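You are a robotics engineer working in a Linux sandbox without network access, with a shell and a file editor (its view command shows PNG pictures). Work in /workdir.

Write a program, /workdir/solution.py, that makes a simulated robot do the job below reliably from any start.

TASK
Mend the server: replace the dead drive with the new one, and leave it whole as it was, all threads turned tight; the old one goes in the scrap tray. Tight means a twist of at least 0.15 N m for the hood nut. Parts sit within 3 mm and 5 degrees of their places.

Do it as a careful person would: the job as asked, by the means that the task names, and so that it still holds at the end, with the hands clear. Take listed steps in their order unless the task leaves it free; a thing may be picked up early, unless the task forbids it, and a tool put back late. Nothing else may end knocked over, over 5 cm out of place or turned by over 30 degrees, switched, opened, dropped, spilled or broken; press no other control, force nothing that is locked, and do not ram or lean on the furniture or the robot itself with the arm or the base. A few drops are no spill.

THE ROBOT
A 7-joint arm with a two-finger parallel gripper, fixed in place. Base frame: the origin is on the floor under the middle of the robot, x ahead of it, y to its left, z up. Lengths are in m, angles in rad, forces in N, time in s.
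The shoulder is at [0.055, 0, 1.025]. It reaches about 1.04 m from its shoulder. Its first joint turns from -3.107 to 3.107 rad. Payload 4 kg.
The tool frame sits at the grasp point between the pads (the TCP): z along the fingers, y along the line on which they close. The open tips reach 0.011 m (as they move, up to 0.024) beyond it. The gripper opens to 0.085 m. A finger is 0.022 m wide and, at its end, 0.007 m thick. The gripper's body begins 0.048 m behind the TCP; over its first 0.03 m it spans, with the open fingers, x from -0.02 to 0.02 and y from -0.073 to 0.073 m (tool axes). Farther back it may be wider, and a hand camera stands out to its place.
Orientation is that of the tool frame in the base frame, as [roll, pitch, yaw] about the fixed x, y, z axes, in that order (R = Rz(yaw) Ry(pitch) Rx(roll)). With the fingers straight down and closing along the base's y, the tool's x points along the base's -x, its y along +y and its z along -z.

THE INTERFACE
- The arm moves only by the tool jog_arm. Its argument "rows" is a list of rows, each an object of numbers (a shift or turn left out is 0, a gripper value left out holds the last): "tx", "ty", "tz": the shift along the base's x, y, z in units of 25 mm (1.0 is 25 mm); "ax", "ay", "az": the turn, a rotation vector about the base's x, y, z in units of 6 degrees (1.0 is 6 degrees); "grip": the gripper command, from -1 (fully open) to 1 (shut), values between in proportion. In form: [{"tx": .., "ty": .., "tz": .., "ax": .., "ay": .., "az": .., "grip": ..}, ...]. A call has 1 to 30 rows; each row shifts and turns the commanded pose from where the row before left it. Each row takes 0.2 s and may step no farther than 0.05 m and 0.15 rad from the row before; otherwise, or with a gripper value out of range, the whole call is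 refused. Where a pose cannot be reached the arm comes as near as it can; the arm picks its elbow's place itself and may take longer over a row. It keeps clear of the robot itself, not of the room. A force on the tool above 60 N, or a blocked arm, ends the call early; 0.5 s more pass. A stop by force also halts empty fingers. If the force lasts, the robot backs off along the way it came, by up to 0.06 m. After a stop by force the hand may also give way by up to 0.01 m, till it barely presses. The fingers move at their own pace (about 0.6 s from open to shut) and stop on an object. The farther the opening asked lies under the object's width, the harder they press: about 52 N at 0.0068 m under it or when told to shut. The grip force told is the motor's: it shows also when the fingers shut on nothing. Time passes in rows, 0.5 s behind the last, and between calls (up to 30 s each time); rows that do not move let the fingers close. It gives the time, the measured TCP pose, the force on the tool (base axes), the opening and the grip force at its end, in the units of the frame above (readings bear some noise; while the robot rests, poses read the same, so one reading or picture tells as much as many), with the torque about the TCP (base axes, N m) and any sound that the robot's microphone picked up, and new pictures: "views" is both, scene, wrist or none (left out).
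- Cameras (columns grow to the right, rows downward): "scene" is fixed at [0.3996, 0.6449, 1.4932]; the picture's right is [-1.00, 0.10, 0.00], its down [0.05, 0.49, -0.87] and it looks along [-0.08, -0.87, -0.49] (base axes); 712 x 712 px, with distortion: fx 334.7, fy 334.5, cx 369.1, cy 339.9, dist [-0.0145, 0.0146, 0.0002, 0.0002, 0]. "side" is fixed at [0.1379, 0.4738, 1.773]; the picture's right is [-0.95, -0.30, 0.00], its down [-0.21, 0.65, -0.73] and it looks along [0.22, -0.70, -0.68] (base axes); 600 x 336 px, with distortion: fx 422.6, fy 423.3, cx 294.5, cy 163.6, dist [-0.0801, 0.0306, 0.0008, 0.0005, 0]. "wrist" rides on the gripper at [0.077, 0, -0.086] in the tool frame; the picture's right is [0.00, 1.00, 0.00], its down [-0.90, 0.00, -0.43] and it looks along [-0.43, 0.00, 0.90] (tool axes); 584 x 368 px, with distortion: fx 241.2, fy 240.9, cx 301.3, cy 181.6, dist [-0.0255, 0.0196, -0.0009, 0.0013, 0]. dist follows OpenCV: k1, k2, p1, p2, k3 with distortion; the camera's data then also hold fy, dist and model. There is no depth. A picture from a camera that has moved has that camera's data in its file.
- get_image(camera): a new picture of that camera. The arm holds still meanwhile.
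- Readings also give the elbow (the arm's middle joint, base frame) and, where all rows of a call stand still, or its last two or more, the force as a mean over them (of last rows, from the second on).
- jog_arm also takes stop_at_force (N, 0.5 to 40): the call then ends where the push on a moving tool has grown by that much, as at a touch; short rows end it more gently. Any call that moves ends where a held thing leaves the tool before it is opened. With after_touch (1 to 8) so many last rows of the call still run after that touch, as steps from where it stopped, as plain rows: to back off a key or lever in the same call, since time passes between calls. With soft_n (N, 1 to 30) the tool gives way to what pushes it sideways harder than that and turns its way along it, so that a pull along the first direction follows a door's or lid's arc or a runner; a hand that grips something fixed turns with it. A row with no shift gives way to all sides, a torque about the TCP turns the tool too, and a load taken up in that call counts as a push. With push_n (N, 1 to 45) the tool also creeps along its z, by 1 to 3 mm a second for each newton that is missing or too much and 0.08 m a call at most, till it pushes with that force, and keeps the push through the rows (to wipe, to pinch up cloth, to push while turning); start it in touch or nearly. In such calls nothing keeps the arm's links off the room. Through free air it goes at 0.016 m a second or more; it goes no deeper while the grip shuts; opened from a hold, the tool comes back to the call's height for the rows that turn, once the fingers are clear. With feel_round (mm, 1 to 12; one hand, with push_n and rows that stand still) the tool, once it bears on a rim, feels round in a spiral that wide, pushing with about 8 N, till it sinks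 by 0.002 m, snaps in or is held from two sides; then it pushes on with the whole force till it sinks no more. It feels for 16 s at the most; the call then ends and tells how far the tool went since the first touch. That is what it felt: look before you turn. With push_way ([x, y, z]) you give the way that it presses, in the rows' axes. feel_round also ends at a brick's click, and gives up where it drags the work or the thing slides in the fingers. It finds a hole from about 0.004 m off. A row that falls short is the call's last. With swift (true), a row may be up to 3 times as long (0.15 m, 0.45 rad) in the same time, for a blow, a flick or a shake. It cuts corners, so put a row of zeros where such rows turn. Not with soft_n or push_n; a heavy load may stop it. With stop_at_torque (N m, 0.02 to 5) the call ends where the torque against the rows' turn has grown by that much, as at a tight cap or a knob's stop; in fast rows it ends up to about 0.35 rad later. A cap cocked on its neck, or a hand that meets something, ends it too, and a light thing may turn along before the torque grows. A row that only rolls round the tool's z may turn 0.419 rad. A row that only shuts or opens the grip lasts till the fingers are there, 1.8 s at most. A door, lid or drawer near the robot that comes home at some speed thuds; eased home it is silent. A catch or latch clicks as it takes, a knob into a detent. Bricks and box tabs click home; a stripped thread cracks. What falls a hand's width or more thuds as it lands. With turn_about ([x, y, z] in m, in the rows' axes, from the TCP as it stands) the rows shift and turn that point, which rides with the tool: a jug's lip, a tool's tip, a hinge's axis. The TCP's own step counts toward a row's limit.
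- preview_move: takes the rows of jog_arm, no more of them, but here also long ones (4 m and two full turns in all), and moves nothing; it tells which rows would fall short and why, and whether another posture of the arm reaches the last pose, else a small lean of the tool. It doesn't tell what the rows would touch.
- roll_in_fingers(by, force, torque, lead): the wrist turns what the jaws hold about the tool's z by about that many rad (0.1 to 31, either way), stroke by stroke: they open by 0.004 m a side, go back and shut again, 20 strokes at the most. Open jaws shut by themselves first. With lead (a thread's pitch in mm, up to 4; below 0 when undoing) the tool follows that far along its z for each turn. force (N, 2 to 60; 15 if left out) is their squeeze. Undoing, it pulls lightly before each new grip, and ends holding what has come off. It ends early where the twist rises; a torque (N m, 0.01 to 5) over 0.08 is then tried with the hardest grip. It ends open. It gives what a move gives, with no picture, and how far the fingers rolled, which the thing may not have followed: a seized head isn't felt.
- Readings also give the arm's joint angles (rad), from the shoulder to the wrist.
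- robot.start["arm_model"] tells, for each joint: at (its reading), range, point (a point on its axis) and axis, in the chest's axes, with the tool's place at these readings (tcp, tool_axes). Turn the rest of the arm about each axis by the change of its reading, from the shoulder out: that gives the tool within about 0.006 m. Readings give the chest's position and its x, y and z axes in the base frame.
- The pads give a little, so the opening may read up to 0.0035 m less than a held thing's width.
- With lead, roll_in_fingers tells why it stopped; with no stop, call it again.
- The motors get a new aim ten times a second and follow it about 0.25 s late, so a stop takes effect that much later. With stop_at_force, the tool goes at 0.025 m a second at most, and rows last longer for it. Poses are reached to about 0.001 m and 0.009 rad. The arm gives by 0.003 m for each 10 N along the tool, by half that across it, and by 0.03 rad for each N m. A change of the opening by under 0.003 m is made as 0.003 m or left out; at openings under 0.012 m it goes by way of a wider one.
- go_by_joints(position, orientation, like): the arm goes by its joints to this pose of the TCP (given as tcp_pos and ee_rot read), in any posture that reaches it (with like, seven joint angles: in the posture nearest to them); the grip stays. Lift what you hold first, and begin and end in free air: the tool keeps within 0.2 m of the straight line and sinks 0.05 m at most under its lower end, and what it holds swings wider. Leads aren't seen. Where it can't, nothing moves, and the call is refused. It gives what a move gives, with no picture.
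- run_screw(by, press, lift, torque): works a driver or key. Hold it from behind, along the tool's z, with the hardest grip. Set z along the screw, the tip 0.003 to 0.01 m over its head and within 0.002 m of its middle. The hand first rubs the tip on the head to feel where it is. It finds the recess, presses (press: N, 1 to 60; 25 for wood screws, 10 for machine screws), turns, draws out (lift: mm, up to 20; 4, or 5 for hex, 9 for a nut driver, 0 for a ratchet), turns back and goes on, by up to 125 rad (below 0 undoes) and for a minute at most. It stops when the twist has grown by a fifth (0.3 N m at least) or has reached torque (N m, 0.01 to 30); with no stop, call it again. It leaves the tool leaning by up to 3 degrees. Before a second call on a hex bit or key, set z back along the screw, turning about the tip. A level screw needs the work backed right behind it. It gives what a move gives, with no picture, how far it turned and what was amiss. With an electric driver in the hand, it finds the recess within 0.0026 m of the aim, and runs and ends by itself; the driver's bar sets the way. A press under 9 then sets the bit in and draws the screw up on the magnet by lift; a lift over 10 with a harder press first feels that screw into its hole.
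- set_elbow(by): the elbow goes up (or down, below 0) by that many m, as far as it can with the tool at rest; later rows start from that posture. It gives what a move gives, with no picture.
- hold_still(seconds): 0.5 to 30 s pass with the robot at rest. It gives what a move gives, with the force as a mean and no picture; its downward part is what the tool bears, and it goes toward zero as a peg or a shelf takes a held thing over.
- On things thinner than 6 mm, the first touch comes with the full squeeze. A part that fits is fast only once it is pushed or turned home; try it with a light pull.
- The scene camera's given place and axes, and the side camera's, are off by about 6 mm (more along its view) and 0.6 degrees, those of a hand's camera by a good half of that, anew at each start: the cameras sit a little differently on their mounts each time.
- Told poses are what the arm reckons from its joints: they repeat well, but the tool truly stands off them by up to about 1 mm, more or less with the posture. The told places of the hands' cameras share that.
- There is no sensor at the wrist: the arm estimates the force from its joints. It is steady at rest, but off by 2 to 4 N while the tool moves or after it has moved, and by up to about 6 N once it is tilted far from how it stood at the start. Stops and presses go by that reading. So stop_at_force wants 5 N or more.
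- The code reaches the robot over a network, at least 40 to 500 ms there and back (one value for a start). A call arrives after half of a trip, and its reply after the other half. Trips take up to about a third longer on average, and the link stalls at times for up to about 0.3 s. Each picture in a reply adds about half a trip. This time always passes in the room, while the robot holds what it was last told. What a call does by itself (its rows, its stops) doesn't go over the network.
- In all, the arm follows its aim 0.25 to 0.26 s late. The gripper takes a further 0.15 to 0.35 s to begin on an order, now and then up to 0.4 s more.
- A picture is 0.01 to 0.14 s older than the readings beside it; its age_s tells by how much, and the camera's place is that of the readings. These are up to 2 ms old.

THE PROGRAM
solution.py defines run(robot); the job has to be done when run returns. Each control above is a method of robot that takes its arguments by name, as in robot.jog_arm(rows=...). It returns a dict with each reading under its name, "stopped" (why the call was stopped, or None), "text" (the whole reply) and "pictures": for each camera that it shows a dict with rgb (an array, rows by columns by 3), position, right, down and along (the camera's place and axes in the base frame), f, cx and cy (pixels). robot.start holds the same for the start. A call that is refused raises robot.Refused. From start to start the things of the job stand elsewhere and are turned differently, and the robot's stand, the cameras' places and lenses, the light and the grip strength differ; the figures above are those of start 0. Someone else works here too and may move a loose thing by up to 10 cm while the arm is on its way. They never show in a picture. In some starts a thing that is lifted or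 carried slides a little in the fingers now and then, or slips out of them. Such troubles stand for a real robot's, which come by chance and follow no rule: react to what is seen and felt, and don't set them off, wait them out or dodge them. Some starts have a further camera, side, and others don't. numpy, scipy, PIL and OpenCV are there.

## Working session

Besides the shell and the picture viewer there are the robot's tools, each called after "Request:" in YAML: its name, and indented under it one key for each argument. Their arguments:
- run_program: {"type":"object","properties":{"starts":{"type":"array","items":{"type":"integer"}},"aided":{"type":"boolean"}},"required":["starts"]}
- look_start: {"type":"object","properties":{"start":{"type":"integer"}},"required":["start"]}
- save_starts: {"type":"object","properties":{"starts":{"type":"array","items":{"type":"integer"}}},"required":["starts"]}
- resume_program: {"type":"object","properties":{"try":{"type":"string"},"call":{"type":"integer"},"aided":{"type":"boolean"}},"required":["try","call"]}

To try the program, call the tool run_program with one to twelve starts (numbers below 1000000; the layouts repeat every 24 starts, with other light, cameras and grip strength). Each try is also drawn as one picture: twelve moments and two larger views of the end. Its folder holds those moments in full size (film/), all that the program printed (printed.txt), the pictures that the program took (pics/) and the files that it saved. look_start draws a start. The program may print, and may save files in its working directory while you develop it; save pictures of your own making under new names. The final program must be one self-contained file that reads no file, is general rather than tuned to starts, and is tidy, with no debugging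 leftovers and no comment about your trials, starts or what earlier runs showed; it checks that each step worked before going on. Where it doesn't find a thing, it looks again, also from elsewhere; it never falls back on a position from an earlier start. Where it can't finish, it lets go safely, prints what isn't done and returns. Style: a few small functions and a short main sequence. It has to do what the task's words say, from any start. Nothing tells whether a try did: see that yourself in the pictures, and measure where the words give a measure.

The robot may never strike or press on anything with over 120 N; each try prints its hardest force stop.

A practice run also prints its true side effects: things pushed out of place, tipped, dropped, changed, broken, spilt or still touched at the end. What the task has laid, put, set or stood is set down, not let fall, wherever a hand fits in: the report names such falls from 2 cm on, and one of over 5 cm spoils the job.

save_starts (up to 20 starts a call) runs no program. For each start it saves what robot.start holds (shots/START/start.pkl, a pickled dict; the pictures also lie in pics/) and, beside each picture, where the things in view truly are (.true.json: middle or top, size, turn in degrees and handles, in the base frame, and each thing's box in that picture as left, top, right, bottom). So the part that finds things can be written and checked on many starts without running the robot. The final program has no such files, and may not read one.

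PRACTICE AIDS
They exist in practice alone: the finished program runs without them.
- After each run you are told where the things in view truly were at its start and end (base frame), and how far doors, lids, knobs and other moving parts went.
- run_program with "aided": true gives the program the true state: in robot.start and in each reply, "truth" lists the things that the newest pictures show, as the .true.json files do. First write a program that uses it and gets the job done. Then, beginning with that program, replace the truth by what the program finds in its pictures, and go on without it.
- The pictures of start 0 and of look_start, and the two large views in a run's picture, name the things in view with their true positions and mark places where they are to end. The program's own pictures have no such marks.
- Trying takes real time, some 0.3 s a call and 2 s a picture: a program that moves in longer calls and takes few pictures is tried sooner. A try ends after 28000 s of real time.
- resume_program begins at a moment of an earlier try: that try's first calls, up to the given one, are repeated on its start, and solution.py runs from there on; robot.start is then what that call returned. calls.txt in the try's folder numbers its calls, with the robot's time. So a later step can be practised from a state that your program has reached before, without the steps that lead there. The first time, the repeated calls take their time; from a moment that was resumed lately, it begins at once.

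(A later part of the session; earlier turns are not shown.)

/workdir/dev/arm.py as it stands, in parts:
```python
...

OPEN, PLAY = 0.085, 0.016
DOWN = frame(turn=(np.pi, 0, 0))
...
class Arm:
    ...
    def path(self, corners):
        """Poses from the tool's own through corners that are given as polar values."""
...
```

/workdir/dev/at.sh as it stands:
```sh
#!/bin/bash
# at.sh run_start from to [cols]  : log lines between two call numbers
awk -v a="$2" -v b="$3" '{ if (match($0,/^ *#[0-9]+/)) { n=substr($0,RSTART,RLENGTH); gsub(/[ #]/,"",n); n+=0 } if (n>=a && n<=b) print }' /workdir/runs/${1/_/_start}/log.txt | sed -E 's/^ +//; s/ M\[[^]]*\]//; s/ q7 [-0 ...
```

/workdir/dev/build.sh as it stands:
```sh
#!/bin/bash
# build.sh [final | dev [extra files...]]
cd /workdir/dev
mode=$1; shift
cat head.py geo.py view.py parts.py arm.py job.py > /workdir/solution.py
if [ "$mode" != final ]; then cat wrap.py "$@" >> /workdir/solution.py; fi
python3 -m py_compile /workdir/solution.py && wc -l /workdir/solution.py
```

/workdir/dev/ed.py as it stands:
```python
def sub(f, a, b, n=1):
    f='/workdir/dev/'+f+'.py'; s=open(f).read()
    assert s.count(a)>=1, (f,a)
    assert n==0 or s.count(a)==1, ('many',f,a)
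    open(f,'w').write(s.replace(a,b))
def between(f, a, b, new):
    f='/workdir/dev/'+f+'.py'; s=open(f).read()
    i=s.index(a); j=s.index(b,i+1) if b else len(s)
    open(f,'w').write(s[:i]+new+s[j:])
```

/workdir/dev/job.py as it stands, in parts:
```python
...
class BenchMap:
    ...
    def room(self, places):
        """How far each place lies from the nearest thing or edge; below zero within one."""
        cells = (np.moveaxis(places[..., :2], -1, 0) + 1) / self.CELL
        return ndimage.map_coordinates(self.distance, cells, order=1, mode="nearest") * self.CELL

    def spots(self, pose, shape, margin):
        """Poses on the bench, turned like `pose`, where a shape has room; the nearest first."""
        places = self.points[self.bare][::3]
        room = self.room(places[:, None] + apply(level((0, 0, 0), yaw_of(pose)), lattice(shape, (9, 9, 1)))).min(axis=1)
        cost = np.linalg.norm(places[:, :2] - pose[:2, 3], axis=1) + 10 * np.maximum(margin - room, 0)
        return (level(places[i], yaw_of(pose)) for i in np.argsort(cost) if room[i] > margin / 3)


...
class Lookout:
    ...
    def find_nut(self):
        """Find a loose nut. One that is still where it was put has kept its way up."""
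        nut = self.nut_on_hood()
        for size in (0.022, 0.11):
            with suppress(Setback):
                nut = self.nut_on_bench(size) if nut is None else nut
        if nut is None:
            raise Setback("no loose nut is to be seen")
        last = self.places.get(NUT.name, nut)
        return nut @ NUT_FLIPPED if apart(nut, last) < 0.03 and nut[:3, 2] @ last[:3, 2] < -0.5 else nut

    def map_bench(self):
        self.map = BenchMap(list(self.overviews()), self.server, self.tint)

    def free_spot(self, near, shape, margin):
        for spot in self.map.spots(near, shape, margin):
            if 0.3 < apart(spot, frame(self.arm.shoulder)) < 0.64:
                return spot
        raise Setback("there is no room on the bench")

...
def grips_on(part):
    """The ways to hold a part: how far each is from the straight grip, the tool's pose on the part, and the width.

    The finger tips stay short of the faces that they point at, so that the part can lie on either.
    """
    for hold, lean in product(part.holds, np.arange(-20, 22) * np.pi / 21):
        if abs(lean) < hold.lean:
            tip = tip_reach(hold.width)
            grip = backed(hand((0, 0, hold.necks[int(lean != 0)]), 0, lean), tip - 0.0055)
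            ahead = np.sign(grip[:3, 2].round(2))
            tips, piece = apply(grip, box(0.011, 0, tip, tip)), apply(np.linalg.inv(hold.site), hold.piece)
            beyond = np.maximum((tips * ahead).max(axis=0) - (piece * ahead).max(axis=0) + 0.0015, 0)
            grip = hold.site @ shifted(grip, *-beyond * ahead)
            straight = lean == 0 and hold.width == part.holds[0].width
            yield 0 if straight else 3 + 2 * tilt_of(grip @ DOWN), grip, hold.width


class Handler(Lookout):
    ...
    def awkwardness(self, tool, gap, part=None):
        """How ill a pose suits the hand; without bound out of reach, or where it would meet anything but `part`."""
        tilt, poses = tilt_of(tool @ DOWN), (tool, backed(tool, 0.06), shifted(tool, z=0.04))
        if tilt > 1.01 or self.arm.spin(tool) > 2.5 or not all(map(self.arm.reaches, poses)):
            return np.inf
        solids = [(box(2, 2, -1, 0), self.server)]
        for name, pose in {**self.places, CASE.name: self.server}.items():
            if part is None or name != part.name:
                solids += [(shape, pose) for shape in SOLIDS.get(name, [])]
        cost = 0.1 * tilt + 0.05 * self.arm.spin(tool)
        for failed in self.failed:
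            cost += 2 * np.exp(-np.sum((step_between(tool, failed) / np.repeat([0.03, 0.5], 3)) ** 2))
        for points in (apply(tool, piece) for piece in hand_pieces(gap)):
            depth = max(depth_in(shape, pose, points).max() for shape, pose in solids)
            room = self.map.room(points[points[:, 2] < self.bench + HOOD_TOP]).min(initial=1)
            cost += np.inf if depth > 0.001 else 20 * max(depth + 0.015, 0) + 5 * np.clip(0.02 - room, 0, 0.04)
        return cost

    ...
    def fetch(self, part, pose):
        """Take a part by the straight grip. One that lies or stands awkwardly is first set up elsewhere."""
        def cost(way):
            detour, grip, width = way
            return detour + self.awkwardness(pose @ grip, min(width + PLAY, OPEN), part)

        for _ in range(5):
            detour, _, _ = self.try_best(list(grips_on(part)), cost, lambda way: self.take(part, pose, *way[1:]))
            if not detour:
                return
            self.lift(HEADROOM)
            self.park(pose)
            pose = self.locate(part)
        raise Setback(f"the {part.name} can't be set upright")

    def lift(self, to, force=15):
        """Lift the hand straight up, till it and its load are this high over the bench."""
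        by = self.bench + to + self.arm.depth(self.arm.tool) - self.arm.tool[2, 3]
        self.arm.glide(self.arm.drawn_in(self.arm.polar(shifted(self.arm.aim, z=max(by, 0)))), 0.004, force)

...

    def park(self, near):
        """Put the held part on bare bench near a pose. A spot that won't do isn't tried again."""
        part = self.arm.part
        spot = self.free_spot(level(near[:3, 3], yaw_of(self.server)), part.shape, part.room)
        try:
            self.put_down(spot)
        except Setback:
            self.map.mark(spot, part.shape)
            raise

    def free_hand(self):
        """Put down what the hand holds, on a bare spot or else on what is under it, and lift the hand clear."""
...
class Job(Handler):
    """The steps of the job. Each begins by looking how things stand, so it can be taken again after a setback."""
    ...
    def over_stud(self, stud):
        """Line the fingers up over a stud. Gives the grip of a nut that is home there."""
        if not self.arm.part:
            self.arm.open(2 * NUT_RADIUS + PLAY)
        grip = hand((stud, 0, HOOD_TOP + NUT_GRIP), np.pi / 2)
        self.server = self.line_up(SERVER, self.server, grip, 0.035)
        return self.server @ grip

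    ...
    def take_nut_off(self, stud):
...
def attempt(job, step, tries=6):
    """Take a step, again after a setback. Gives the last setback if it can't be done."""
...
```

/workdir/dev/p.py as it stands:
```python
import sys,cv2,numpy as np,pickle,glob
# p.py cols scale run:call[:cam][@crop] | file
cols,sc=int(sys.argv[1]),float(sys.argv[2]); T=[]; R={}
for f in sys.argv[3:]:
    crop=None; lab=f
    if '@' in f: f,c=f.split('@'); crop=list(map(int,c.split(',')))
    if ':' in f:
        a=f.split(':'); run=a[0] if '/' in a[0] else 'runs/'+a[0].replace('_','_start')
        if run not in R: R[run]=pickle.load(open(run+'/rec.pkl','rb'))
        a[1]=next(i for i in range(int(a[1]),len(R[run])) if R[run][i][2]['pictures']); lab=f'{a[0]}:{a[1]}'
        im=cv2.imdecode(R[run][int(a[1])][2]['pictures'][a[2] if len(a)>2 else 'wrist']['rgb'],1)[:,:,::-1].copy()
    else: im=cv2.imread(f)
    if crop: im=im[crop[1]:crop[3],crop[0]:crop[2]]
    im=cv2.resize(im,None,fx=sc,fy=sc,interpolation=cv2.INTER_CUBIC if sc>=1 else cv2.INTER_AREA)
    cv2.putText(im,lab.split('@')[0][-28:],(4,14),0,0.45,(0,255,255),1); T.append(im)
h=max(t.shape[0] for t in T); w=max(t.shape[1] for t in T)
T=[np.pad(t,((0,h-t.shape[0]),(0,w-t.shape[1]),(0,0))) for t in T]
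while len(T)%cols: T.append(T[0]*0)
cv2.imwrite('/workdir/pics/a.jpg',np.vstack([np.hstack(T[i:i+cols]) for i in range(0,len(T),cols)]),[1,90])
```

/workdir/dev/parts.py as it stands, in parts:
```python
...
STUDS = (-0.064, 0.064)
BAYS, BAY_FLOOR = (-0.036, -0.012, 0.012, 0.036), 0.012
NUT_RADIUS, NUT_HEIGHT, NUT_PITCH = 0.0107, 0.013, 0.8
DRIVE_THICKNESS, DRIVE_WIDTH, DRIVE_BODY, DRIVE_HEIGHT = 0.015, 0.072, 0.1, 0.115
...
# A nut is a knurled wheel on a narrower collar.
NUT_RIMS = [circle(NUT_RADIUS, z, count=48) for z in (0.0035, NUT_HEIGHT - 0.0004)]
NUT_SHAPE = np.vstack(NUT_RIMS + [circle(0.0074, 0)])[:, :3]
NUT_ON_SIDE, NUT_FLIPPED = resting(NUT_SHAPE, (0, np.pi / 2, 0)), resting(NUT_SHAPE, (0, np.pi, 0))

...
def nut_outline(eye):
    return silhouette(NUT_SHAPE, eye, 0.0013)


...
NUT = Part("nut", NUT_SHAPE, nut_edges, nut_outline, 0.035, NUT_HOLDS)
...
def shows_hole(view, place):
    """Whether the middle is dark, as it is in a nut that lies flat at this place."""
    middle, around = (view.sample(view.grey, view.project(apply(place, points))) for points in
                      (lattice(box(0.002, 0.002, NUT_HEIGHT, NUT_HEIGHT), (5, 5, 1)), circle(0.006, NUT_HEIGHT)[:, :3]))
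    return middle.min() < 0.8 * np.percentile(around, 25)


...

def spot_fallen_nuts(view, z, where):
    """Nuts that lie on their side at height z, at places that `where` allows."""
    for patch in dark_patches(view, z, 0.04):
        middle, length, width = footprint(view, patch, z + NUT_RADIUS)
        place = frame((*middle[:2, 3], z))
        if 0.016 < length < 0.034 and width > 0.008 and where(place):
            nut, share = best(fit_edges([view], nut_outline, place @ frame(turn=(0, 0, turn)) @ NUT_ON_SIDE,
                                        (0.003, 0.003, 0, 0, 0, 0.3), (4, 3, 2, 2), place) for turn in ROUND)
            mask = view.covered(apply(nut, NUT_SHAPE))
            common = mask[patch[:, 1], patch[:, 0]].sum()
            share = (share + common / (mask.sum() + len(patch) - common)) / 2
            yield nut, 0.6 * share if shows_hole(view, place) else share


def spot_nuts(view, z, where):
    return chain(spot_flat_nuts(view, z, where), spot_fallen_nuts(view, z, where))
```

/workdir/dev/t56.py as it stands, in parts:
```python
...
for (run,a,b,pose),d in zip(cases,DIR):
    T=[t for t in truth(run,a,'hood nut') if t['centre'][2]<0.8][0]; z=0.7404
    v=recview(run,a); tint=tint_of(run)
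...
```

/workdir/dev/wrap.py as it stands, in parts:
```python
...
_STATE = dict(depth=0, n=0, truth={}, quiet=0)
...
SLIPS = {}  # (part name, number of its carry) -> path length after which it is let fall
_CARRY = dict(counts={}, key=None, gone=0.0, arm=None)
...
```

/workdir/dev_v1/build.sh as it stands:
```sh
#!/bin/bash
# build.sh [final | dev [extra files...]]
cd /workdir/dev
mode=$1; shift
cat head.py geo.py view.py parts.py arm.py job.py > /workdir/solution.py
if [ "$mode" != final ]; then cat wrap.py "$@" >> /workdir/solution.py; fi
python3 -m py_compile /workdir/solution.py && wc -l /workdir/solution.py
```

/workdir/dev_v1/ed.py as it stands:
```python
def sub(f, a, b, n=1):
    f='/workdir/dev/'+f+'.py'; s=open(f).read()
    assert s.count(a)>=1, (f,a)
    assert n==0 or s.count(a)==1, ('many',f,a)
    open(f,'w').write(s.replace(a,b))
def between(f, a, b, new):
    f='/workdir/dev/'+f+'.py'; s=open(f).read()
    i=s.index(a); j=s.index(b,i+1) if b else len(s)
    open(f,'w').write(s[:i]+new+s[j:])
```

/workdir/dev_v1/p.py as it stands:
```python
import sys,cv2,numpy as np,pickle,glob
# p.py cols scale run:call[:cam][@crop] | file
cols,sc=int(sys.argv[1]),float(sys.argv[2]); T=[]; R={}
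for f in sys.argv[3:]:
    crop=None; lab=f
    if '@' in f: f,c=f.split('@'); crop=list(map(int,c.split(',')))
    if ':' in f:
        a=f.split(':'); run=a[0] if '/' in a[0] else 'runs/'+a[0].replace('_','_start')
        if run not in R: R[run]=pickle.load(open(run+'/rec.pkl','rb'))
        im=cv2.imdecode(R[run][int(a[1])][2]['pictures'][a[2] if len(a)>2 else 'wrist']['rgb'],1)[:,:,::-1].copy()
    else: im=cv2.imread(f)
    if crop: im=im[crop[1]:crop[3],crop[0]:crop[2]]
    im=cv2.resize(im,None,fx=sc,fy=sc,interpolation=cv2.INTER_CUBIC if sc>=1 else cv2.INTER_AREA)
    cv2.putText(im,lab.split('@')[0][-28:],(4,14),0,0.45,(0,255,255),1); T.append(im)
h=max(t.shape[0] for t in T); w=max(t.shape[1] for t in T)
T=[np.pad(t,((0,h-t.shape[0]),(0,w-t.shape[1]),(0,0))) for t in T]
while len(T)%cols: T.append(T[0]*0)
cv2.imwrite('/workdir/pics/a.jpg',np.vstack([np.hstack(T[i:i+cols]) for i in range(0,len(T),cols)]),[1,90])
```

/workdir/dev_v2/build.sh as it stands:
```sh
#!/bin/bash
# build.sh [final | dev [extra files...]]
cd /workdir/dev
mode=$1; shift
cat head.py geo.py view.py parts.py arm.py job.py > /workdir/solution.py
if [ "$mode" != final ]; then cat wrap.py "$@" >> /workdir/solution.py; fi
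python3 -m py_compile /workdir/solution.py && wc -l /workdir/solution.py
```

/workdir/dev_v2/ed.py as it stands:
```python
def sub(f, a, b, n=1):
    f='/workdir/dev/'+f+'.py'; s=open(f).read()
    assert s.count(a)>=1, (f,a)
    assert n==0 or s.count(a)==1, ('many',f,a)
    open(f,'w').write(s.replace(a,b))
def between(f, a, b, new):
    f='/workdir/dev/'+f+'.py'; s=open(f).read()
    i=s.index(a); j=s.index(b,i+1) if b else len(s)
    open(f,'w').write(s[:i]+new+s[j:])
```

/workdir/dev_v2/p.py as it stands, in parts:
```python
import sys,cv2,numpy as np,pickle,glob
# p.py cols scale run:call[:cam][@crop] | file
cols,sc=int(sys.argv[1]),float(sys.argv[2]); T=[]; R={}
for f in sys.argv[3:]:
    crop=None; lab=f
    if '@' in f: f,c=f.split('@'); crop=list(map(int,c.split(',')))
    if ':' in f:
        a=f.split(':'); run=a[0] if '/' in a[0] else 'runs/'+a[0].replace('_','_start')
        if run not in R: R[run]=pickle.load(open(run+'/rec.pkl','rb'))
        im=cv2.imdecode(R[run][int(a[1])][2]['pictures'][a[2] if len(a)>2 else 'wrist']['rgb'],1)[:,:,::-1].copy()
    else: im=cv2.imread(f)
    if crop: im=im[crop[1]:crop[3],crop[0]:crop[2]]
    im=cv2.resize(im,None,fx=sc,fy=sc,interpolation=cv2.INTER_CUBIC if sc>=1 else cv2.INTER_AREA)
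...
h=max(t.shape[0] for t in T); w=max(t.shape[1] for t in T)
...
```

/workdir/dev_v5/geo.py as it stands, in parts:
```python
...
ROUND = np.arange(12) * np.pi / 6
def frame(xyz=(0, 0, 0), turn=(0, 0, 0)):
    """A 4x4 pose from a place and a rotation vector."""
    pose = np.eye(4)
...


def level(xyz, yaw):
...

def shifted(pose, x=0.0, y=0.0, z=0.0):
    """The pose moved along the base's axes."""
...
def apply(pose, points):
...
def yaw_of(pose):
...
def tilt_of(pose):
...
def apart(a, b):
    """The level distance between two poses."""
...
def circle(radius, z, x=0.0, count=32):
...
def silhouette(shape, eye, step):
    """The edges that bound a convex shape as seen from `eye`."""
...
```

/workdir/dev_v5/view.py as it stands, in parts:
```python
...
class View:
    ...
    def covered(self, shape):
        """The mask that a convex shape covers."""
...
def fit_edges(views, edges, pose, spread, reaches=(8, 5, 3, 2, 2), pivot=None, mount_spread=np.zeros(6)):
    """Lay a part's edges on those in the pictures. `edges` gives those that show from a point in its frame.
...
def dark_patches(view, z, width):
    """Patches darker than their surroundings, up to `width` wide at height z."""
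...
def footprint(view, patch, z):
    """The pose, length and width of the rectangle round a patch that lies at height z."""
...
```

```bash
cd /workdir && grep -E "TRUTH.*nut|^ *> (take nut|put_down|free_hand|put_nut_on|seat|unscrew)|^ *< (find_nut|lower|try_best)|^ *!|preview" runs/030_start28/log.txt | sed -E 's/.*TRUTH//; s/^ +//; s/, /,/g; s/(server|new|scrap|spare|dead)[^;]*;? ?//g; s/hood nut/N/g' | awk '/^N/{last=$0; next} {if(last!="")print last; last=""; print}' | awk '/get tight/{on=1} on' | cut -c1-130 | head -60
```

```text
! put_nut_on the nut doesn't get tight,as if it were upside down
> free_hand
> put_down <0.2450,-0.4950,0.7406 y-168.0 t0.000>
N1 [0.244,-0.495,0.777] y-63.0 t180
< try_best <0.2450,-0.4950,0.7532 y-108.1 t0.000>
N1 [0.243,-0.496,0.747] y-63.0 t180
< lower -0.0004
N1 [0.243,-0.496,0.746] y-63.0 t180
> put_nut_on -0.0640
< find_nut <0.2441,-0.4956,0.7532 y180.0 t0.000>
> take nut <0.2441,-0.4956,0.7532 y180.0 t0.000> <0.0141,0.0081,-0.0123 y-150.0 t0.898> 0.0214
N1 [0.244,-0.496,0.747] y-63.0 t180
< try_best (7.4880,<0.0141,0.0081,-0.0123 y-150.0 t0.898>,0.0214)
N1 [0.243,-0.496,0.907] y-64.0 t179
> put_down <0.1900,-0.5050,0.7406 y-168.0 t0.000>
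N1 [0.188,-0.505,0.779] y73.0 t90
< try_best <0.1828,-0.5030,0.7513 y72.2 t1.571>
N1 [0.188,-0.505,0.751] y73.0 t90
< lower 0.0005
N1 [0.189,-0.503,0.751] y73.0 t90
< find_nut <0.1842,-0.5004,0.7513 y-17.9 t1.571>
> take nut <0.1842,-0.5004,0.7513 y-17.9 t1.571> <-0.0182,-0.0000,-0.0016 y-0.0 t1.496> 0.0214
< try_best (6.2912,<-0.0182,-0.0000,-0.0016 y-0.0 t1.496>,0.0214)
N1 [0.189,-0.503,0.912] y73.0 t90
> put_down <0.1850,-0.4950,0.7406 y-168.0 t0.000>
N1 [0.184,-0.495,0.781] y103.0 t90
< try_best <0.1788,-0.4963,0.7513 y-78.0 t1.571>
N1 [0.183,-0.495,0.751] y103.0 t90
< lower 0.0001
N1 [0.184,-0.495,0.751] y103.0 t90
< find_nut <0.1832,-0.4937,0.7513 y0.1 t1.571>
> take nut <0.1832,-0.4937,0.7513 y0.1 t1.571> <0.0182,0.0000,0.0142 y0.0 t1.496> 0.0214
< try_best (5.9920,<0.0182,0.0000,0.0142 y0.0 t1.496>,0.0214)
N1 [0.184,-0.495,0.911] y102.0 t90
> put_down <0.1850,-0.4950,0.7406 y-168.0 t0.000>
N1 [0.184,-0.493,0.781] y-70.0 t90
< try_best <0.1912,-0.4936,0.7513 y92.5 t1.571>
N1 [0.184,-0.494,0.751] y-70.0 t90
< lower 0.0000
N1 [0.185,-0.497,0.751] y-69.0 t90
< find_nut <0.1918,-0.4945,0.7513 y-159.2 t1.571>
> take nut <0.1918,-0.4945,0.7513 y-159.2 t1.571> <-0.0182,-0.0000,-0.0016 y-0.0 t1.496> 0.0214
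< try_best (6.2912,<-0.0182,-0.0000,-0.0016 y-0.0 t1.496>,0.0214)
N1 [0.185,-0.497,0.911] y-69.0 t90
> put_down <0.1850,-0.4950,0.7406 y-168.0 t0.000>
N1 [0.183,-0.495,0.78] y105.0 t90
< try_best <0.1788,-0.4964,0.7513 y-77.7 t1.571>
N1 [0.184,-0.495,0.751] y105.0 t90
< lower -0.0001
N1 [0.186,-0.503,0.751] y102.0 t90
< find_nut <0.1808,-0.5036,0.7513 y16.0 t1.571>
> take nut <0.1808,-0.5036,0.7513 y16.0 t1.571> <-0.0150,-0.0000,0.0264 y180.0 t0.748> 0.0214
N1 [0.185,-0.502,0.751] y103.0 t90
< try_best (4.4960,<-0.0150,-0.0000,0.0264 y180.0 t0.748>,0.0214)
N1 [0.186,-0.502,0.911] y103.0 t90
> put_down <0.1800,-0.5050,0.7406 y-168.0 t0.000>
N1 [0.181,-0.505,0.775] y27.0 t1
< try_best <0.1800,-0.5050,0.7406 y-18.0 t0.000>
N1 [0.181,-0.505,0.747] y27.0 t1
< lower 0.0003
```

```bash
cd /workdir && cat > /tmp/e.py <<'EOF'
import sys; sys.path.insert(0,'dev')
from ed import *
sub('parts','''NUT_RIMS = [circle(NUT_RADIUS, z, count=48) for z in (0.0035, NUT_HEIGHT - 0.0004)]
NUT_SHAPE = np.vstack(NUT_RIMS + [circle(0.0074, 0)])[:, :3]
''','''NUT_RIMS = [circle(NUT_RADIUS, z, count=48) for z in (COLLAR_HEIGHT, NUT_HEIGHT - 0.0004)]
NUT_WHEEL, NUT_COLLAR = np.vstack(NUT_RIMS)[:, :3], np.vstack([circle(0.0074, z) for z in (0, COLLAR_HEIGHT)])[:, :3]
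NUT_SHAPE = np.vstack([NUT_WHEEL, NUT_COLLAR])
''')
sub('parts','NUT_RADIUS, NUT_HEIGHT, NUT_PITCH = 0.0107, 0.013, 0.8','NUT_RADIUS, NUT_HEIGHT, COLLAR_HEIGHT, NUT_PITCH = 0.0107, 0.013, 0.0035, 0.8')
sub('parts','''    return silhouette(NUT_SHAPE, eye, 0.0013)
''','''    """The wheel's outline, and what stands out from it of the collar's."""
    wheel, collar = (silhouette(shape, eye, 0.0013) for shape in (NUT_WHEEL, NUT_COLLAR))
    rays = collar[:, :3] - eye
    on_wheel = eye[:2] + rays[:, :2] * (COLLAR_HEIGHT - eye[2]) / rays[:, 2:]
    return np.vstack([wheel, collar[np.linalg.norm(on_wheel, axis=1) > NUT_RADIUS]])
''')
between('parts','def spot_fallen_nuts','def spot_nuts','''def spot_fallen_nuts(view, z, where):
    """Nuts that lie on their side at height z, at places that `where` allows."""
    def merit(fit):
        """A nut is greyer than its shadow on the green bench."""
        return fit[1] - 10 * view.tint[view.covered(apply(fit[0], NUT_SHAPE)) > 0, 0].mean()

    for patch in dark_patches(view, z, 0.04):
        middle, length, width = footprint(view, patch, z + NUT_RADIUS)
        place = frame((*middle[:2, 3], z))
        if 0.016 < length < 0.034 and width > 0.008 and where(place):
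            pivots = [shifted(place, x, y) for x, y in ((0, 0), *circle(0.003, 0, count=4)[:, :2])]
            fits = [fit_edges([view], nut_outline, pivot @ frame(turn=(0, 0, turn)) @ NUT_ON_SIDE,
                              (0.003, 0.003, 0, 0, 0, 0.3), (4, 3, 2, 2), pivot) for pivot in pivots for turn in ROUND]
            nut, share = max(fits, key=merit)
            mask = view.covered(apply(nut, NUT_SHAPE))
            common = mask[patch[:, 1], patch[:, 0]].sum()
            share = (share + common / (mask.sum() + len(patch) - common)) / 2
            yield nut, 0.6 * share if shows_hole(view, place) else share


''')
sub('job','''        return nut @ NUT_FLIPPED if apart(nut, last) < 0.03 and nut[:3, 2] @ last[:3, 2] < -0.5 else nut''',
'''        return nut @ NUT_FLIPPED if apart(nut, last) < 0.03 and nut[2, 2] * last[2, 2] < -0.5 else nut''')
sub('job','"""Find a loose nut. One that is still where it was put has kept its way up."""','"""Find a loose nut. One that lies flat where it was put has kept its way up."""')
sub('job','if room[i] > margin / 3)','if room[i] > min(margin / 3, 0.012))')
sub('job','''    def park(self, near):
        """Put the held part on bare bench near a pose. A spot that won't do isn't tried again."""
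        part = self.arm.part
        spot = self.free_spot(level(near[:3, 3], yaw_of(self.server)), part.shape, part.room)
''','''    def park(self, near, room=0.0):
        """Put the held part on bare bench near a pose. A spot that won't do isn't tried again."""
        part = self.arm.part
        spot = self.free_spot(level(near[:3, 3], yaw_of(self.server)), part.shape, max(room, part.room))
''')
sub('job','''            self.park(pose)
''','''            self.park(pose, room=0.08 if part is NUT else 0)
''')
sub('job','''            straight = lean == 0 and hold.width == part.holds[0].width
            yield 0 if straight else 3 + 2 * tilt_of(grip @ DOWN), grip, hold.width
''','''            straight, tilt = lean == 0 and hold.width == part.holds[0].width, tilt_of(grip @ DOWN)
            yield 0 if straight else 3 + 2 * tilt + 3 * (tilt > MOST_TILT), grip, hold.width
''')
sub('job','if tilt > 1.01 or','if tilt > MOST_TILT or')
sub('arm','OPEN, PLAY = 0.085, 0.016','OPEN, PLAY, MOST_TILT = 0.085, 0.016, 1.01')
EOF
python3 /tmp/e.py; cat > dev/x_nut2.py <<'EOF'


def MAIN(robot):
    job = Job(robot)
    rng = np.random.default_rng(int(abs(robot.start["tcp_pos"][0]) * 1e4) + SEED)
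    for step in (job.survey, job.feel_bench, job.calibrate, job.find_supplies, job.bring_server_near,
                 lambda: job.take_nut_off(STUDS[0]), lambda: job.take_nut_off(STUDS[1])):
        if attempt(job, step, 5):
            return print("failure")

    def pick():
        job.map_bench()
        job.fetch(NUT, job.find_nut())

    for k in range(8):
        n0 = _STATE["n"]
        if attempt(job, pick, 4):
            return print("failure", [v for key, v in _STATE["truth"].items() if "nut" in key])
        print("picked in", _STATE["n"] - n0)
        stud = STUDS[rng.integers(2)]
        with suppress(Setback):
            if k % 2:
                SLIPS[_CARRY["key"]] = rng.uniform(0.12, 0.3)
                job.lift(0.02)
                job.over_stud(stud)
                job.park(job.server @ frame((2 * stud, -0.12, 0)))
            else:
                job.lift(0.02)
                job.over_stud(stud)
                _CARRY["gone"] = 0.03
                SLIPS[_CARRY["key"]] = rng.uniform(0.035, 0.2)
                job.park(job.server @ frame((2 * stud, -0.12, 0)))
        job.free_hand()
        print("  now", [(v[0], v[2]) for key, v in _STATE["truth"].items() if "nut" in key])
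    print("done")


SEED = 0
EOF
dev/build.sh dev x_nut2.py
```

```text
1863 /workdir/solution.py
```

Request:
run_program:
  starts: [26,28,30,32,34,41]
  aided: true

```text
start 26: the program ran to its end; ended at 1145 s after 467 calls; force stops 0; side effects: none; picture: runs/031_start26/film.png
truly, at the start (base frame, m): server case middle [0.459, -0.485, 0.811], turned -136.0 degrees; server hood middle [0.459, -0.485, 0.856], turned -136.0 degrees; new drive middle [0.247, -0.601, 0.801], turned -135.0 degrees; hood nut middle [0.505, -0.44, 0.878], turned -136.0 degrees; hood nut middle [0.414, -0.53, 0.878], turned -136.0 degrees; scrap tray top [0.573, -0.29, 0.744], turned -135.0 degrees; scrap tray middle [0.573, -0.29, 0.757], turned -135.0 degrees
truly, at the end (base frame, m): server case middle [0.459, -0.485, 0.811], turned -136.0 degrees; server hood middle [0.459, -0.485, 0.856], turned -136.0 degrees; new drive middle [0.247, -0.601, 0.802], turned -135.0 degrees; hood nut middle [0.425, -0.52, 0.878], turned -157.0 degrees; hood nut middle [0.459, -0.381, 0.746], turned -71.0 degrees; scrap tray top [0.573, -0.29, 0.744], turned -135.0 degrees; server leaflet middle [0.541, -0.686, 0.873], turned -137.0 degrees; spare drive tray middle [0.247, -0.601, 0.752], turned -135.0 degrees; scrap tray middle [0.573, -0.29, 0.757], turned -135.0 degrees; test frame middle [0.431, -0.488, 0.554], turned -135.0 degrees
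picked in 29
INJECT ('nut', 3) at 0.172
#206 try_best: the nut slipped out of the fingers
  now [((0.424, -0.251, 0.746), 0), ((0.43, -0.345, 0.746), 0)]
picked in 29
INJECT ('nut', 4) at 0.203
#240 line_up: the nut slipped out of the fingers
  now [((0.424, -0.251, 0.746), 0), ((0.459, -0.381, 0.746), 0)]
picked in 37
INJECT ('nut', 5) at 0.061
#286 try_best: the nut slipped out of the fingers
  now [((0.413, -0.531, 0.914), 0), ((0.459, -0.381, 0.746), 0)]
picked in 33
INJECT ('nut', 6) at 0.237
#324 line_up: the nut slipped out of the fingers
  now [((0.422, -0.494, 0.878), 0), ((0.459, -0.381, 0.746), 0)]
picked in 21
INJECT ('nut', 7) at 0.132
#354 try_best: the nut slipped out of the fingers
  now [((0.306, -0.5, 0.746), 0), ((0.459, -0.381, 0.746), 0)]
picked in 31
INJECT ('nut', 8) at 0.160
#390 line_up: the nut slipped out of the fingers
  now [((0.304, -0.499, 0.746), 0), ((0.459, -0.381, 0.746), 0)]
picked in 32
INJECT ('nut', 9) at 0.044
#432 try_best: the nut slipped out of the fingers
  now [((0.495, -0.429, 0.878), 0), ((0.459, -0.381, 0.746), 0)]
picked in 21
INJECT ('nut', 10) at 0.140
#458 line_up: the nut slipped out of the fingers
  now [((0.425, -0.52, 0.878), 0), ((0.459, -0.381, 0.746), 0)]
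done

start 28: the program ran to its end; ended at 1299 s after 579 calls; force stops 0; side effects: none; picture: runs/031_start28/film.png
truly, at the start (base frame, m): server case middle [0.2, -0.618, 0.811], turned -168.0 degrees; server hood middle [0.2, -0.618, 0.856], turned -168.0 degrees; new drive middle [-0.05, -0.55, 0.801], turned 180.0 degrees; hood nut middle [0.262, -0.605, 0.878], turned -168.0 degrees; hood nut middle [0.137, -0.632, 0.878], turned -168.0 degrees; scrap tray top [0.4, -0.56, 0.744], turned 180.0 degrees; scrap tray middle [0.4, -0.56, 0.757], turned 180.0 degrees; spare drive tray middle [-0.05, -0.55, 0.752], turned 180.0 degrees
truly, at the end (base frame, m): server case middle [0.2, -0.618, 0.811], turned -168.0 degrees; server hood middle [0.2, -0.618, 0.856], turned -168.0 degrees; new drive middle [-0.05, -0.55, 0.801], turned 180.0 degrees; hood nut middle [0.093, -0.576, 0.751], turned -22.0 degrees; hood nut middle [0.166, -0.56, 0.751], turned -27.0 degrees; scrap tray top [0.4, -0.56, 0.744], turned 180.0 degrees; spare drive tray middle [-0.05, -0.55, 0.752], turned 180.0 degrees; server leaflet middle [0.128, -0.829, 0.873], turned -174.0 degrees; scrap tray middle [0.4, -0.56, 0.757], turned 180.0 degrees
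#188 line_up: the nut is no longer where it was seen
picked in 55
INJECT ('nut', 3) at 0.075
#227 try_best: the nut slipped out of the fingers
  now [((0.381, -0.392, 0.746), 0), ((0.166, -0.56, 0.751), 90)]
picked in 28
INJECT ('nut', 4) at 0.294
#260 line_up: the nut slipped out of the fingers
  now [((0.382, -0.392, 0.767), 0), ((0.166, -0.56, 0.751), 90)]
#337 find: the nut is not to be seen
picked in 94
INJECT ('nut', 5) at 0.094
#363 try_best: the nut slipped out of the fingers
  now [((0.23, -0.515, 0.746), 0), ((0.166, -0.56, 0.751), 90)]
picked in 58
INJECT ('nut', 7) at 0.141
#426 line_up: the nut slipped out of the fingers
  now [((0.194, -0.42, 0.767), 0), ((0.166, -0.56, 0.751), 90)]
picked in 28
INJECT ('nut', 8) at 0.064
#463 try_best: the nut slipped out of the fingers
  now [((0.267, -0.568, 0.878), 180), ((0.166, -0.56, 0.751), 90)]
picked in 23
INJECT ('nut', 9) at 0.234
#495 try_best: the nut slipped out of the fingers
  now [((0.093, -0.576, 0.751), 90), ((0.166, -0.56, 0.751), 90)]
#515 try_best: the hand has no way there
#534 try_best: the hand has no way there
#553 try_best: the hand has no way there
#572 try_best: the hand has no way there
failure [((0.093, -0.576, 0.751), -22.0, 90), ((0.166, -0.56, 0.751), -27.0, 90)]

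start 30: the program ran to its end; ended at 1514 s after 729 calls; force stops 0; side effects: none; picture: runs/031_start30/film.png
truly, at the start (base frame, m): server case middle [0.328, -0.495, 0.811], turned -135.0 degrees; server hood middle [0.328, -0.495, 0.856], turned -135.0 degrees; new drive middle [0.194, -0.658, 0.801], turned -135.0 degrees; hood nut middle [0.373, -0.45, 0.878], turned -135.0 degrees; hood nut middle [0.283, -0.541, 0.878], turned -135.0 degrees; scrap tray top [0.518, -0.345, 0.744], turned -135.0 degrees; scrap tray middle [0.518, -0.345, 0.757], turned -135.0 degrees
truly, at the end (base frame, m): server case middle [0.328, -0.495, 0.811], turned -135.0 degrees; server hood middle [0.328, -0.495, 0.856], turned -135.0 degrees; new drive middle [0.194, -0.658, 0.801], turned -135.0 degrees; hood nut middle [0.244, -0.472, 0.746], turned 91.0 degrees; hood nut middle [0.373, -0.409, 0.746], turned 69.0 degrees; scrap tray top [0.518, -0.345, 0.744], turned -135.0 degrees; spare drive tray middle [0.194, -0.658, 0.752], turned -135.0 degrees; scrap tray middle [0.518, -0.345, 0.757], turned -135.0 degrees; server leaflet middle [0.564, -0.682, 0.873], turned -150.0 degrees
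picked in 28
INJECT ('nut', 3) at 0.059
#202 try_best: the nut slipped out of the fingers
  now [((0.33, -0.319, 0.746), 0), ((0.255, -0.524, 0.878), 0)]
picked in 21
INJECT ('nut', 4) at 0.198
#232 try_best: the nut slipped out of the fingers
  now [((0.33, -0.319, 0.746), 0), ((0.373, -0.45, 0.913), 0)]
picked in 31
INJECT ('nut', 5) at 0.068
#273 try_best: the nut slipped out of the fingers
  now [((0.33, -0.319, 0.746), 0), ((0.373, -0.45, 0.913), 0)]
#359 find: the nut is not to be seen
picked in 185
INJECT ('nut', 7) at 0.205
#463 line_up: the nut slipped out of the fingers
  now [((0.403, -0.327, 0.746), 0), ((0.373, -0.406, 0.746), 180)]
picked in 40
INJECT ('nut', 8) at 0.128
#512 try_best: the nut slipped out of the fingers
  now [((0.342, -0.35, 0.746), 0), ((0.373, -0.406, 0.746), 180)]
picked in 40
INJECT ('nut', 9) at 0.223
#557 line_up: the nut slipped out of the fingers
  now [((0.322, -0.404, 0.746), 0), ((0.373, -0.409, 0.746), 180)]
picked in 59
INJECT ('nut', 11) at 0.113
#625 try_best: the nut slipped out of the fingers
  now [((0.348, -0.366, 0.746), 0), ((0.373, -0.409, 0.746), 180)]
#675 line_up: the arm can't get to a place
#677 line_up: the arm can't get to a place
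#679 line_up: the arm can't get to a place
picked in 90
INJECT ('nut', 13) at 0.250
#720 line_up: the nut slipped out of the fingers
  now [((0.244, -0.472, 0.746), 0), ((0.373, -0.409, 0.746), 180)]
done

start 32: the program ran to its end; ended at 1282 s after 516 calls; force stops 0; side effects: none; picture: runs/031_start32/film.png
truly, at the start (base frame, m): server case middle [0.246, -0.562, 0.811], turned 164.0 degrees; server hood middle [0.246, -0.562, 0.856], turned 164.0 degrees; new drive middle [0.0, -0.5, 0.801], turned 180.0 degrees; hood nut middle [0.307, -0.579, 0.878], turned 164.0 degrees; hood nut middle [0.184, -0.545, 0.878], turned 164.0 degrees; scrap tray top [0.45, -0.51, 0.744], turned 180.0 degrees; scrap tray middle [0.45, -0.51, 0.757], turned 180.0 degrees
truly, at the end (base frame, m): server case middle [0.246, -0.562, 0.811], turned 164.0 degrees; server hood middle [0.246, -0.562, 0.856], turned 164.0 degrees; new drive middle [0.0, -0.5, 0.801], turned 180.0 degrees; hood nut middle [0.27, -0.405, 0.746], turned -141.0 degrees; hood nut middle [0.168, -0.436, 0.746], turned 16.0 degrees; scrap tray top [0.45, -0.51, 0.744], turned -180.0 degrees; scrap tray middle [0.45, -0.51, 0.757], turned -180.0 degrees; server leaflet middle [0.226, -0.777, 0.873], turned -176.0 degrees; spare drive tray middle [0.0, -0.5, 0.752], turned 180.0 degrees
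picked in 29
INJECT ('nut', 3) at 0.060
#203 try_best: the nut slipped out of the fingers
  now [((0.4, -0.376, 0.746), 0), ((0.183, -0.513, 0.878), 0)]
picked in 21
INJECT ('nut', 4) at 0.163
#229 line_up: the nut slipped out of the fingers
  now [((0.4, -0.376, 0.746), 0), ((0.28, -0.558, 0.878), 180)]
picked in 23
INJECT ('nut', 5) at 0.167
#264 try_best: the nut slipped out of the fingers
  now [((0.4, -0.376, 0.746), 0), ((0.158, -0.489, 0.746), 180)]
picked in 28
INJECT ('nut', 6) at 0.280
#297 line_up: the nut slipped out of the fingers
  now [((0.256, -0.494, 0.746), 0), ((0.158, -0.489, 0.746), 180)]
picked in 61
INJECT ('nut', 8) at 0.184
#370 try_best: the nut slipped out of the fingers
  now [((0.326, -0.42, 0.746), 180), ((0.158, -0.489, 0.746), 180)]
picked in 61
INJECT ('nut', 10) at 0.212
#436 line_up: the nut slipped out of the fingers
  now [((0.326, -0.42, 0.746), 180), ((0.168, -0.436, 0.746), 0)]
picked in 28
INJECT ('nut', 11) at 0.188
#474 try_best: the nut slipped out of the fingers
  now [((0.439, -0.305, 0.746), 0), ((0.168, -0.436, 0.746), 0)]
picked in 28
INJECT ('nut', 12) at 0.262
#507 line_up: the nut slipped out of the fingers
  now [((0.27, -0.405, 0.746), 0), ((0.168, -0.436, 0.746), 0)]
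done

start 34: the program ran to its end; ended at 1282 s after 467 calls; force stops 0; side effects: none; picture: runs/031_start34/film.png
truly, at the start (base frame, m): server case middle [0.151, -0.58, 0.811], turned 174.0 degrees; server hood middle [0.151, -0.58, 0.856], turned 174.0 degrees; new drive middle [-0.008, -0.504, 0.801], turned -179.0 degrees; hood nut middle [0.215, -0.586, 0.878], turned 174.0 degrees; hood nut middle [0.088, -0.574, 0.878], turned 174.0 degrees; scrap tray top [0.442, -0.51, 0.744], turned -179.0 degrees; spare drive tray middle [-0.008, -0.504, 0.752], turned -179.0 degrees; server leaflet middle [0.156, -0.784, 0.873], turned 173.0 degrees
truly, at the end (base frame, m): server case middle [0.151, -0.58, 0.811], turned 175.0 degrees; server hood middle [0.151, -0.58, 0.856], turned 175.0 degrees; new drive middle [-0.008, -0.504, 0.801], turned -179.0 degrees; hood nut middle [0.328, -0.564, 0.751], turned -114.0 degrees; hood nut middle [0.088, -0.501, 0.746], turned -170.0 degrees; scrap tray top [0.442, -0.51, 0.744], turned -179.0 degrees; server leaflet middle [0.156, -0.784, 0.873], turned 173.0 degrees; scrap tray middle [0.442, -0.51, 0.757], turned -179.0 degrees; spare drive tray middle [-0.008, -0.504, 0.752], turned -179.0 degrees
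picked in 29
INJECT ('nut', 3) at 0.112
#206 try_best: the nut slipped out of the fingers
  now [((0.424, -0.36, 0.746), 180), ((0.025, -0.386, 0.746), 0)]
picked in 28
INJECT ('nut', 4) at 0.271
#239 line_up: the nut slipped out of the fingers
  now [((0.424, -0.359, 0.767), 180), ((0.025, -0.386, 0.746), 0)]
picked in 28
INJECT ('nut', 5) at 0.100
#277 try_best: the nut slipped out of the fingers
  now [((0.424, -0.359, 0.767), 180), ((0.025, -0.386, 0.746), 0)]
picked in 28
INJECT ('nut', 6) at 0.148
#310 line_up: the nut slipped out of the fingers
  now [((0.328, -0.461, 0.746), 180), ((0.088, -0.501, 0.746), 0)]
picked in 31
INJECT ('nut', 7) at 0.155
#353 try_best: the nut slipped out of the fingers
  now [((0.26, -0.463, 0.746), 180), ((0.088, -0.501, 0.746), 0)]
picked in 28
INJECT ('nut', 8) at 0.172
#386 line_up: the nut slipped out of the fingers
  now [((0.261, -0.479, 0.746), 0), ((0.088, -0.501, 0.746), 0)]
picked in 28
INJECT ('nut', 9) at 0.066
#425 try_best: the nut slipped out of the fingers
  now [((0.325, -0.568, 0.746), 0), ((0.088, -0.501, 0.746), 0)]
picked in 28
INJECT ('nut', 10) at 0.207
#458 line_up: the nut slipped out of the fingers
  now [((0.328, -0.564, 0.751), 90), ((0.088, -0.501, 0.746), 0)]
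done

start 41: the program ran to its end; ended at 1301 s after 513 calls; force stops 0; side effects: none; picture: runs/031_start41/film.png
truly, at the start (base frame, m): server case middle [0.214, -0.568, 0.811], turned 153.0 degrees; server hood middle [0.214, -0.568, 0.856], turned 153.0 degrees; new drive middle [0.0, -0.5, 0.801], turned 180.0 degrees; hood nut middle [0.271, -0.596, 0.878], turned 153.0 degrees; hood nut middle [0.157, -0.539, 0.878], turned 153.0 degrees; scrap tray top [0.45, -0.51, 0.744], turned 180.0 degrees; spare drive tray middle [0.0, -0.5, 0.752], turned 180.0 degrees
truly, at the end (base frame, m): server case middle [0.214, -0.568, 0.811], turned 153.0 degrees; server hood middle [0.214, -0.568, 0.856], turned 153.0 degrees; new drive middle [0.0, -0.5, 0.801], turned 180.0 degrees; hood nut middle [0.183, -0.547, 0.878], turned -129.0 degrees; hood nut middle [0.142, -0.501, 0.746], turned -48.0 degrees; scrap tray top [0.45, -0.51, 0.744], turned 180.0 degrees; spare drive tray middle [0.0, -0.5, 0.752], turned 180.0 degrees; server leaflet middle [0.187, -0.814, 0.873], turned 175.0 degrees; scrap tray middle [0.45, -0.51, 0.757], turned 180.0 degrees
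#190 line_up: the nut is no longer where it was seen
picked in 55
INJECT ('nut', 3) at 0.139
#228 try_best: the nut slipped out of the fingers
  now [((0.164, -0.425, 0.746), 0), ((0.105, -0.385, 0.746), 0)]
picked in 28
INJECT ('nut', 4) at 0.270
#261 line_up: the nut slipped out of the fingers
  now [((0.164, -0.425, 0.746), 0), ((0.142, -0.501, 0.746), 0)]
picked in 28
INJECT ('nut', 5) at 0.160
#301 try_best: the nut slipped out of the fingers
  now [((0.307, -0.477, 0.746), 0), ((0.142, -0.501, 0.746), 0)]
picked in 28
INJECT ('nut', 6) at 0.205
#334 line_up: the nut slipped out of the fingers
  now [((0.296, -0.394, 0.751), 90), ((0.142, -0.501, 0.746), 0)]
picked in 62
INJECT ('nut', 8) at 0.167
#407 try_best: the nut slipped out of the fingers
  now [((0.308, -0.491, 0.746), 0), ((0.142, -0.501, 0.746), 0)]
picked in 28
INJECT ('nut', 9) at 0.128
#440 line_up: the nut slipped out of the fingers
  now [((0.305, -0.49, 0.746), 0), ((0.142, -0.501, 0.746), 0)]
picked in 28
INJECT ('nut', 10) at 0.062
#478 try_best: the nut slipped out of the fingers
  now [((0.283, -0.56, 0.878), 0), ((0.142, -0.501, 0.746), 0)]
picked in 21
INJECT ('nut', 11) at 0.129
#504 line_up: the nut slipped out of the fingers
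  now [((0.183, -0.547, 0.878), 0), ((0.142, -0.501, 0.746), 0)]
done
```

```bash
cd /workdir && python3 dev/lint.py; ls runs | tail -7; dev/at.sh 031_28 495 535 170 | grep -vE "best \(|get_image|^#[0-9]+ t[0-9]+ x" | cut -c1-170 | head -30; rm -f pics/a.jpg; python3 dev/p.py 3 0.8 031_28:262 031_28:514 031_28:533 031_30:275 031_30:290 031_30:361
```

```text
undefined set()
unused set()
attr? set()
long [426, 946, 1257, 1451, 1485, 1506, 1507] 1629
030_start35
031_start26
031_start28
031_start30
031_start32
031_start34
031_start41
#495 t1202 hold_still seconds=1.5 p[0.0854,-0.5764,0.929] F[1.2,0.2,-0.8] gap 0.0 gf 33.1 
! try_best the nut slipped out of the fingers
> free_hand
> lift 0.1600
> map_bench
#499 t1209 grip=-1.00  p[0.1656,-0.4679,1.171] F[0.1,-0.4,-1.7] gap 0.0847 gf 0.1 
> find_nut
> nut_on_hood
> nut_on_bench 0.0220
> find nut _ 0.0220
< find <0.0910,-0.5813,0.7512 y68.5 t1.571>
< nut_on_bench <0.0910,-0.5813,0.7512 y68.5 t1.571>
< find_nut <0.0910,-0.5813,0.7512 y68.5 t1.571>
> fetch nut <0.0910,-0.5813,0.7512 y68.5 t1.571>
! try_best the hand has no way there
> free_hand
> lift 0.1600
> map_bench
> find_nut
> nut_on_hood
> nut_on_bench 0.0220
> find nut _ 0.0220
< find <0.0909,-0.5812,0.7512 y68.3 t1.571>
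< nut_on_bench <0.0909,-0.5812,0.7512 y68.3 t1.571>
< find_nut <0.0909,-0.5812,0.7512 y68.3 t1.571>
> fetch nut <0.0909,-0.5812,0.7512 y68.3 t1.571>
! try_best the hand has no way there
> free_hand
> lift 0.1600
> map_bench
```

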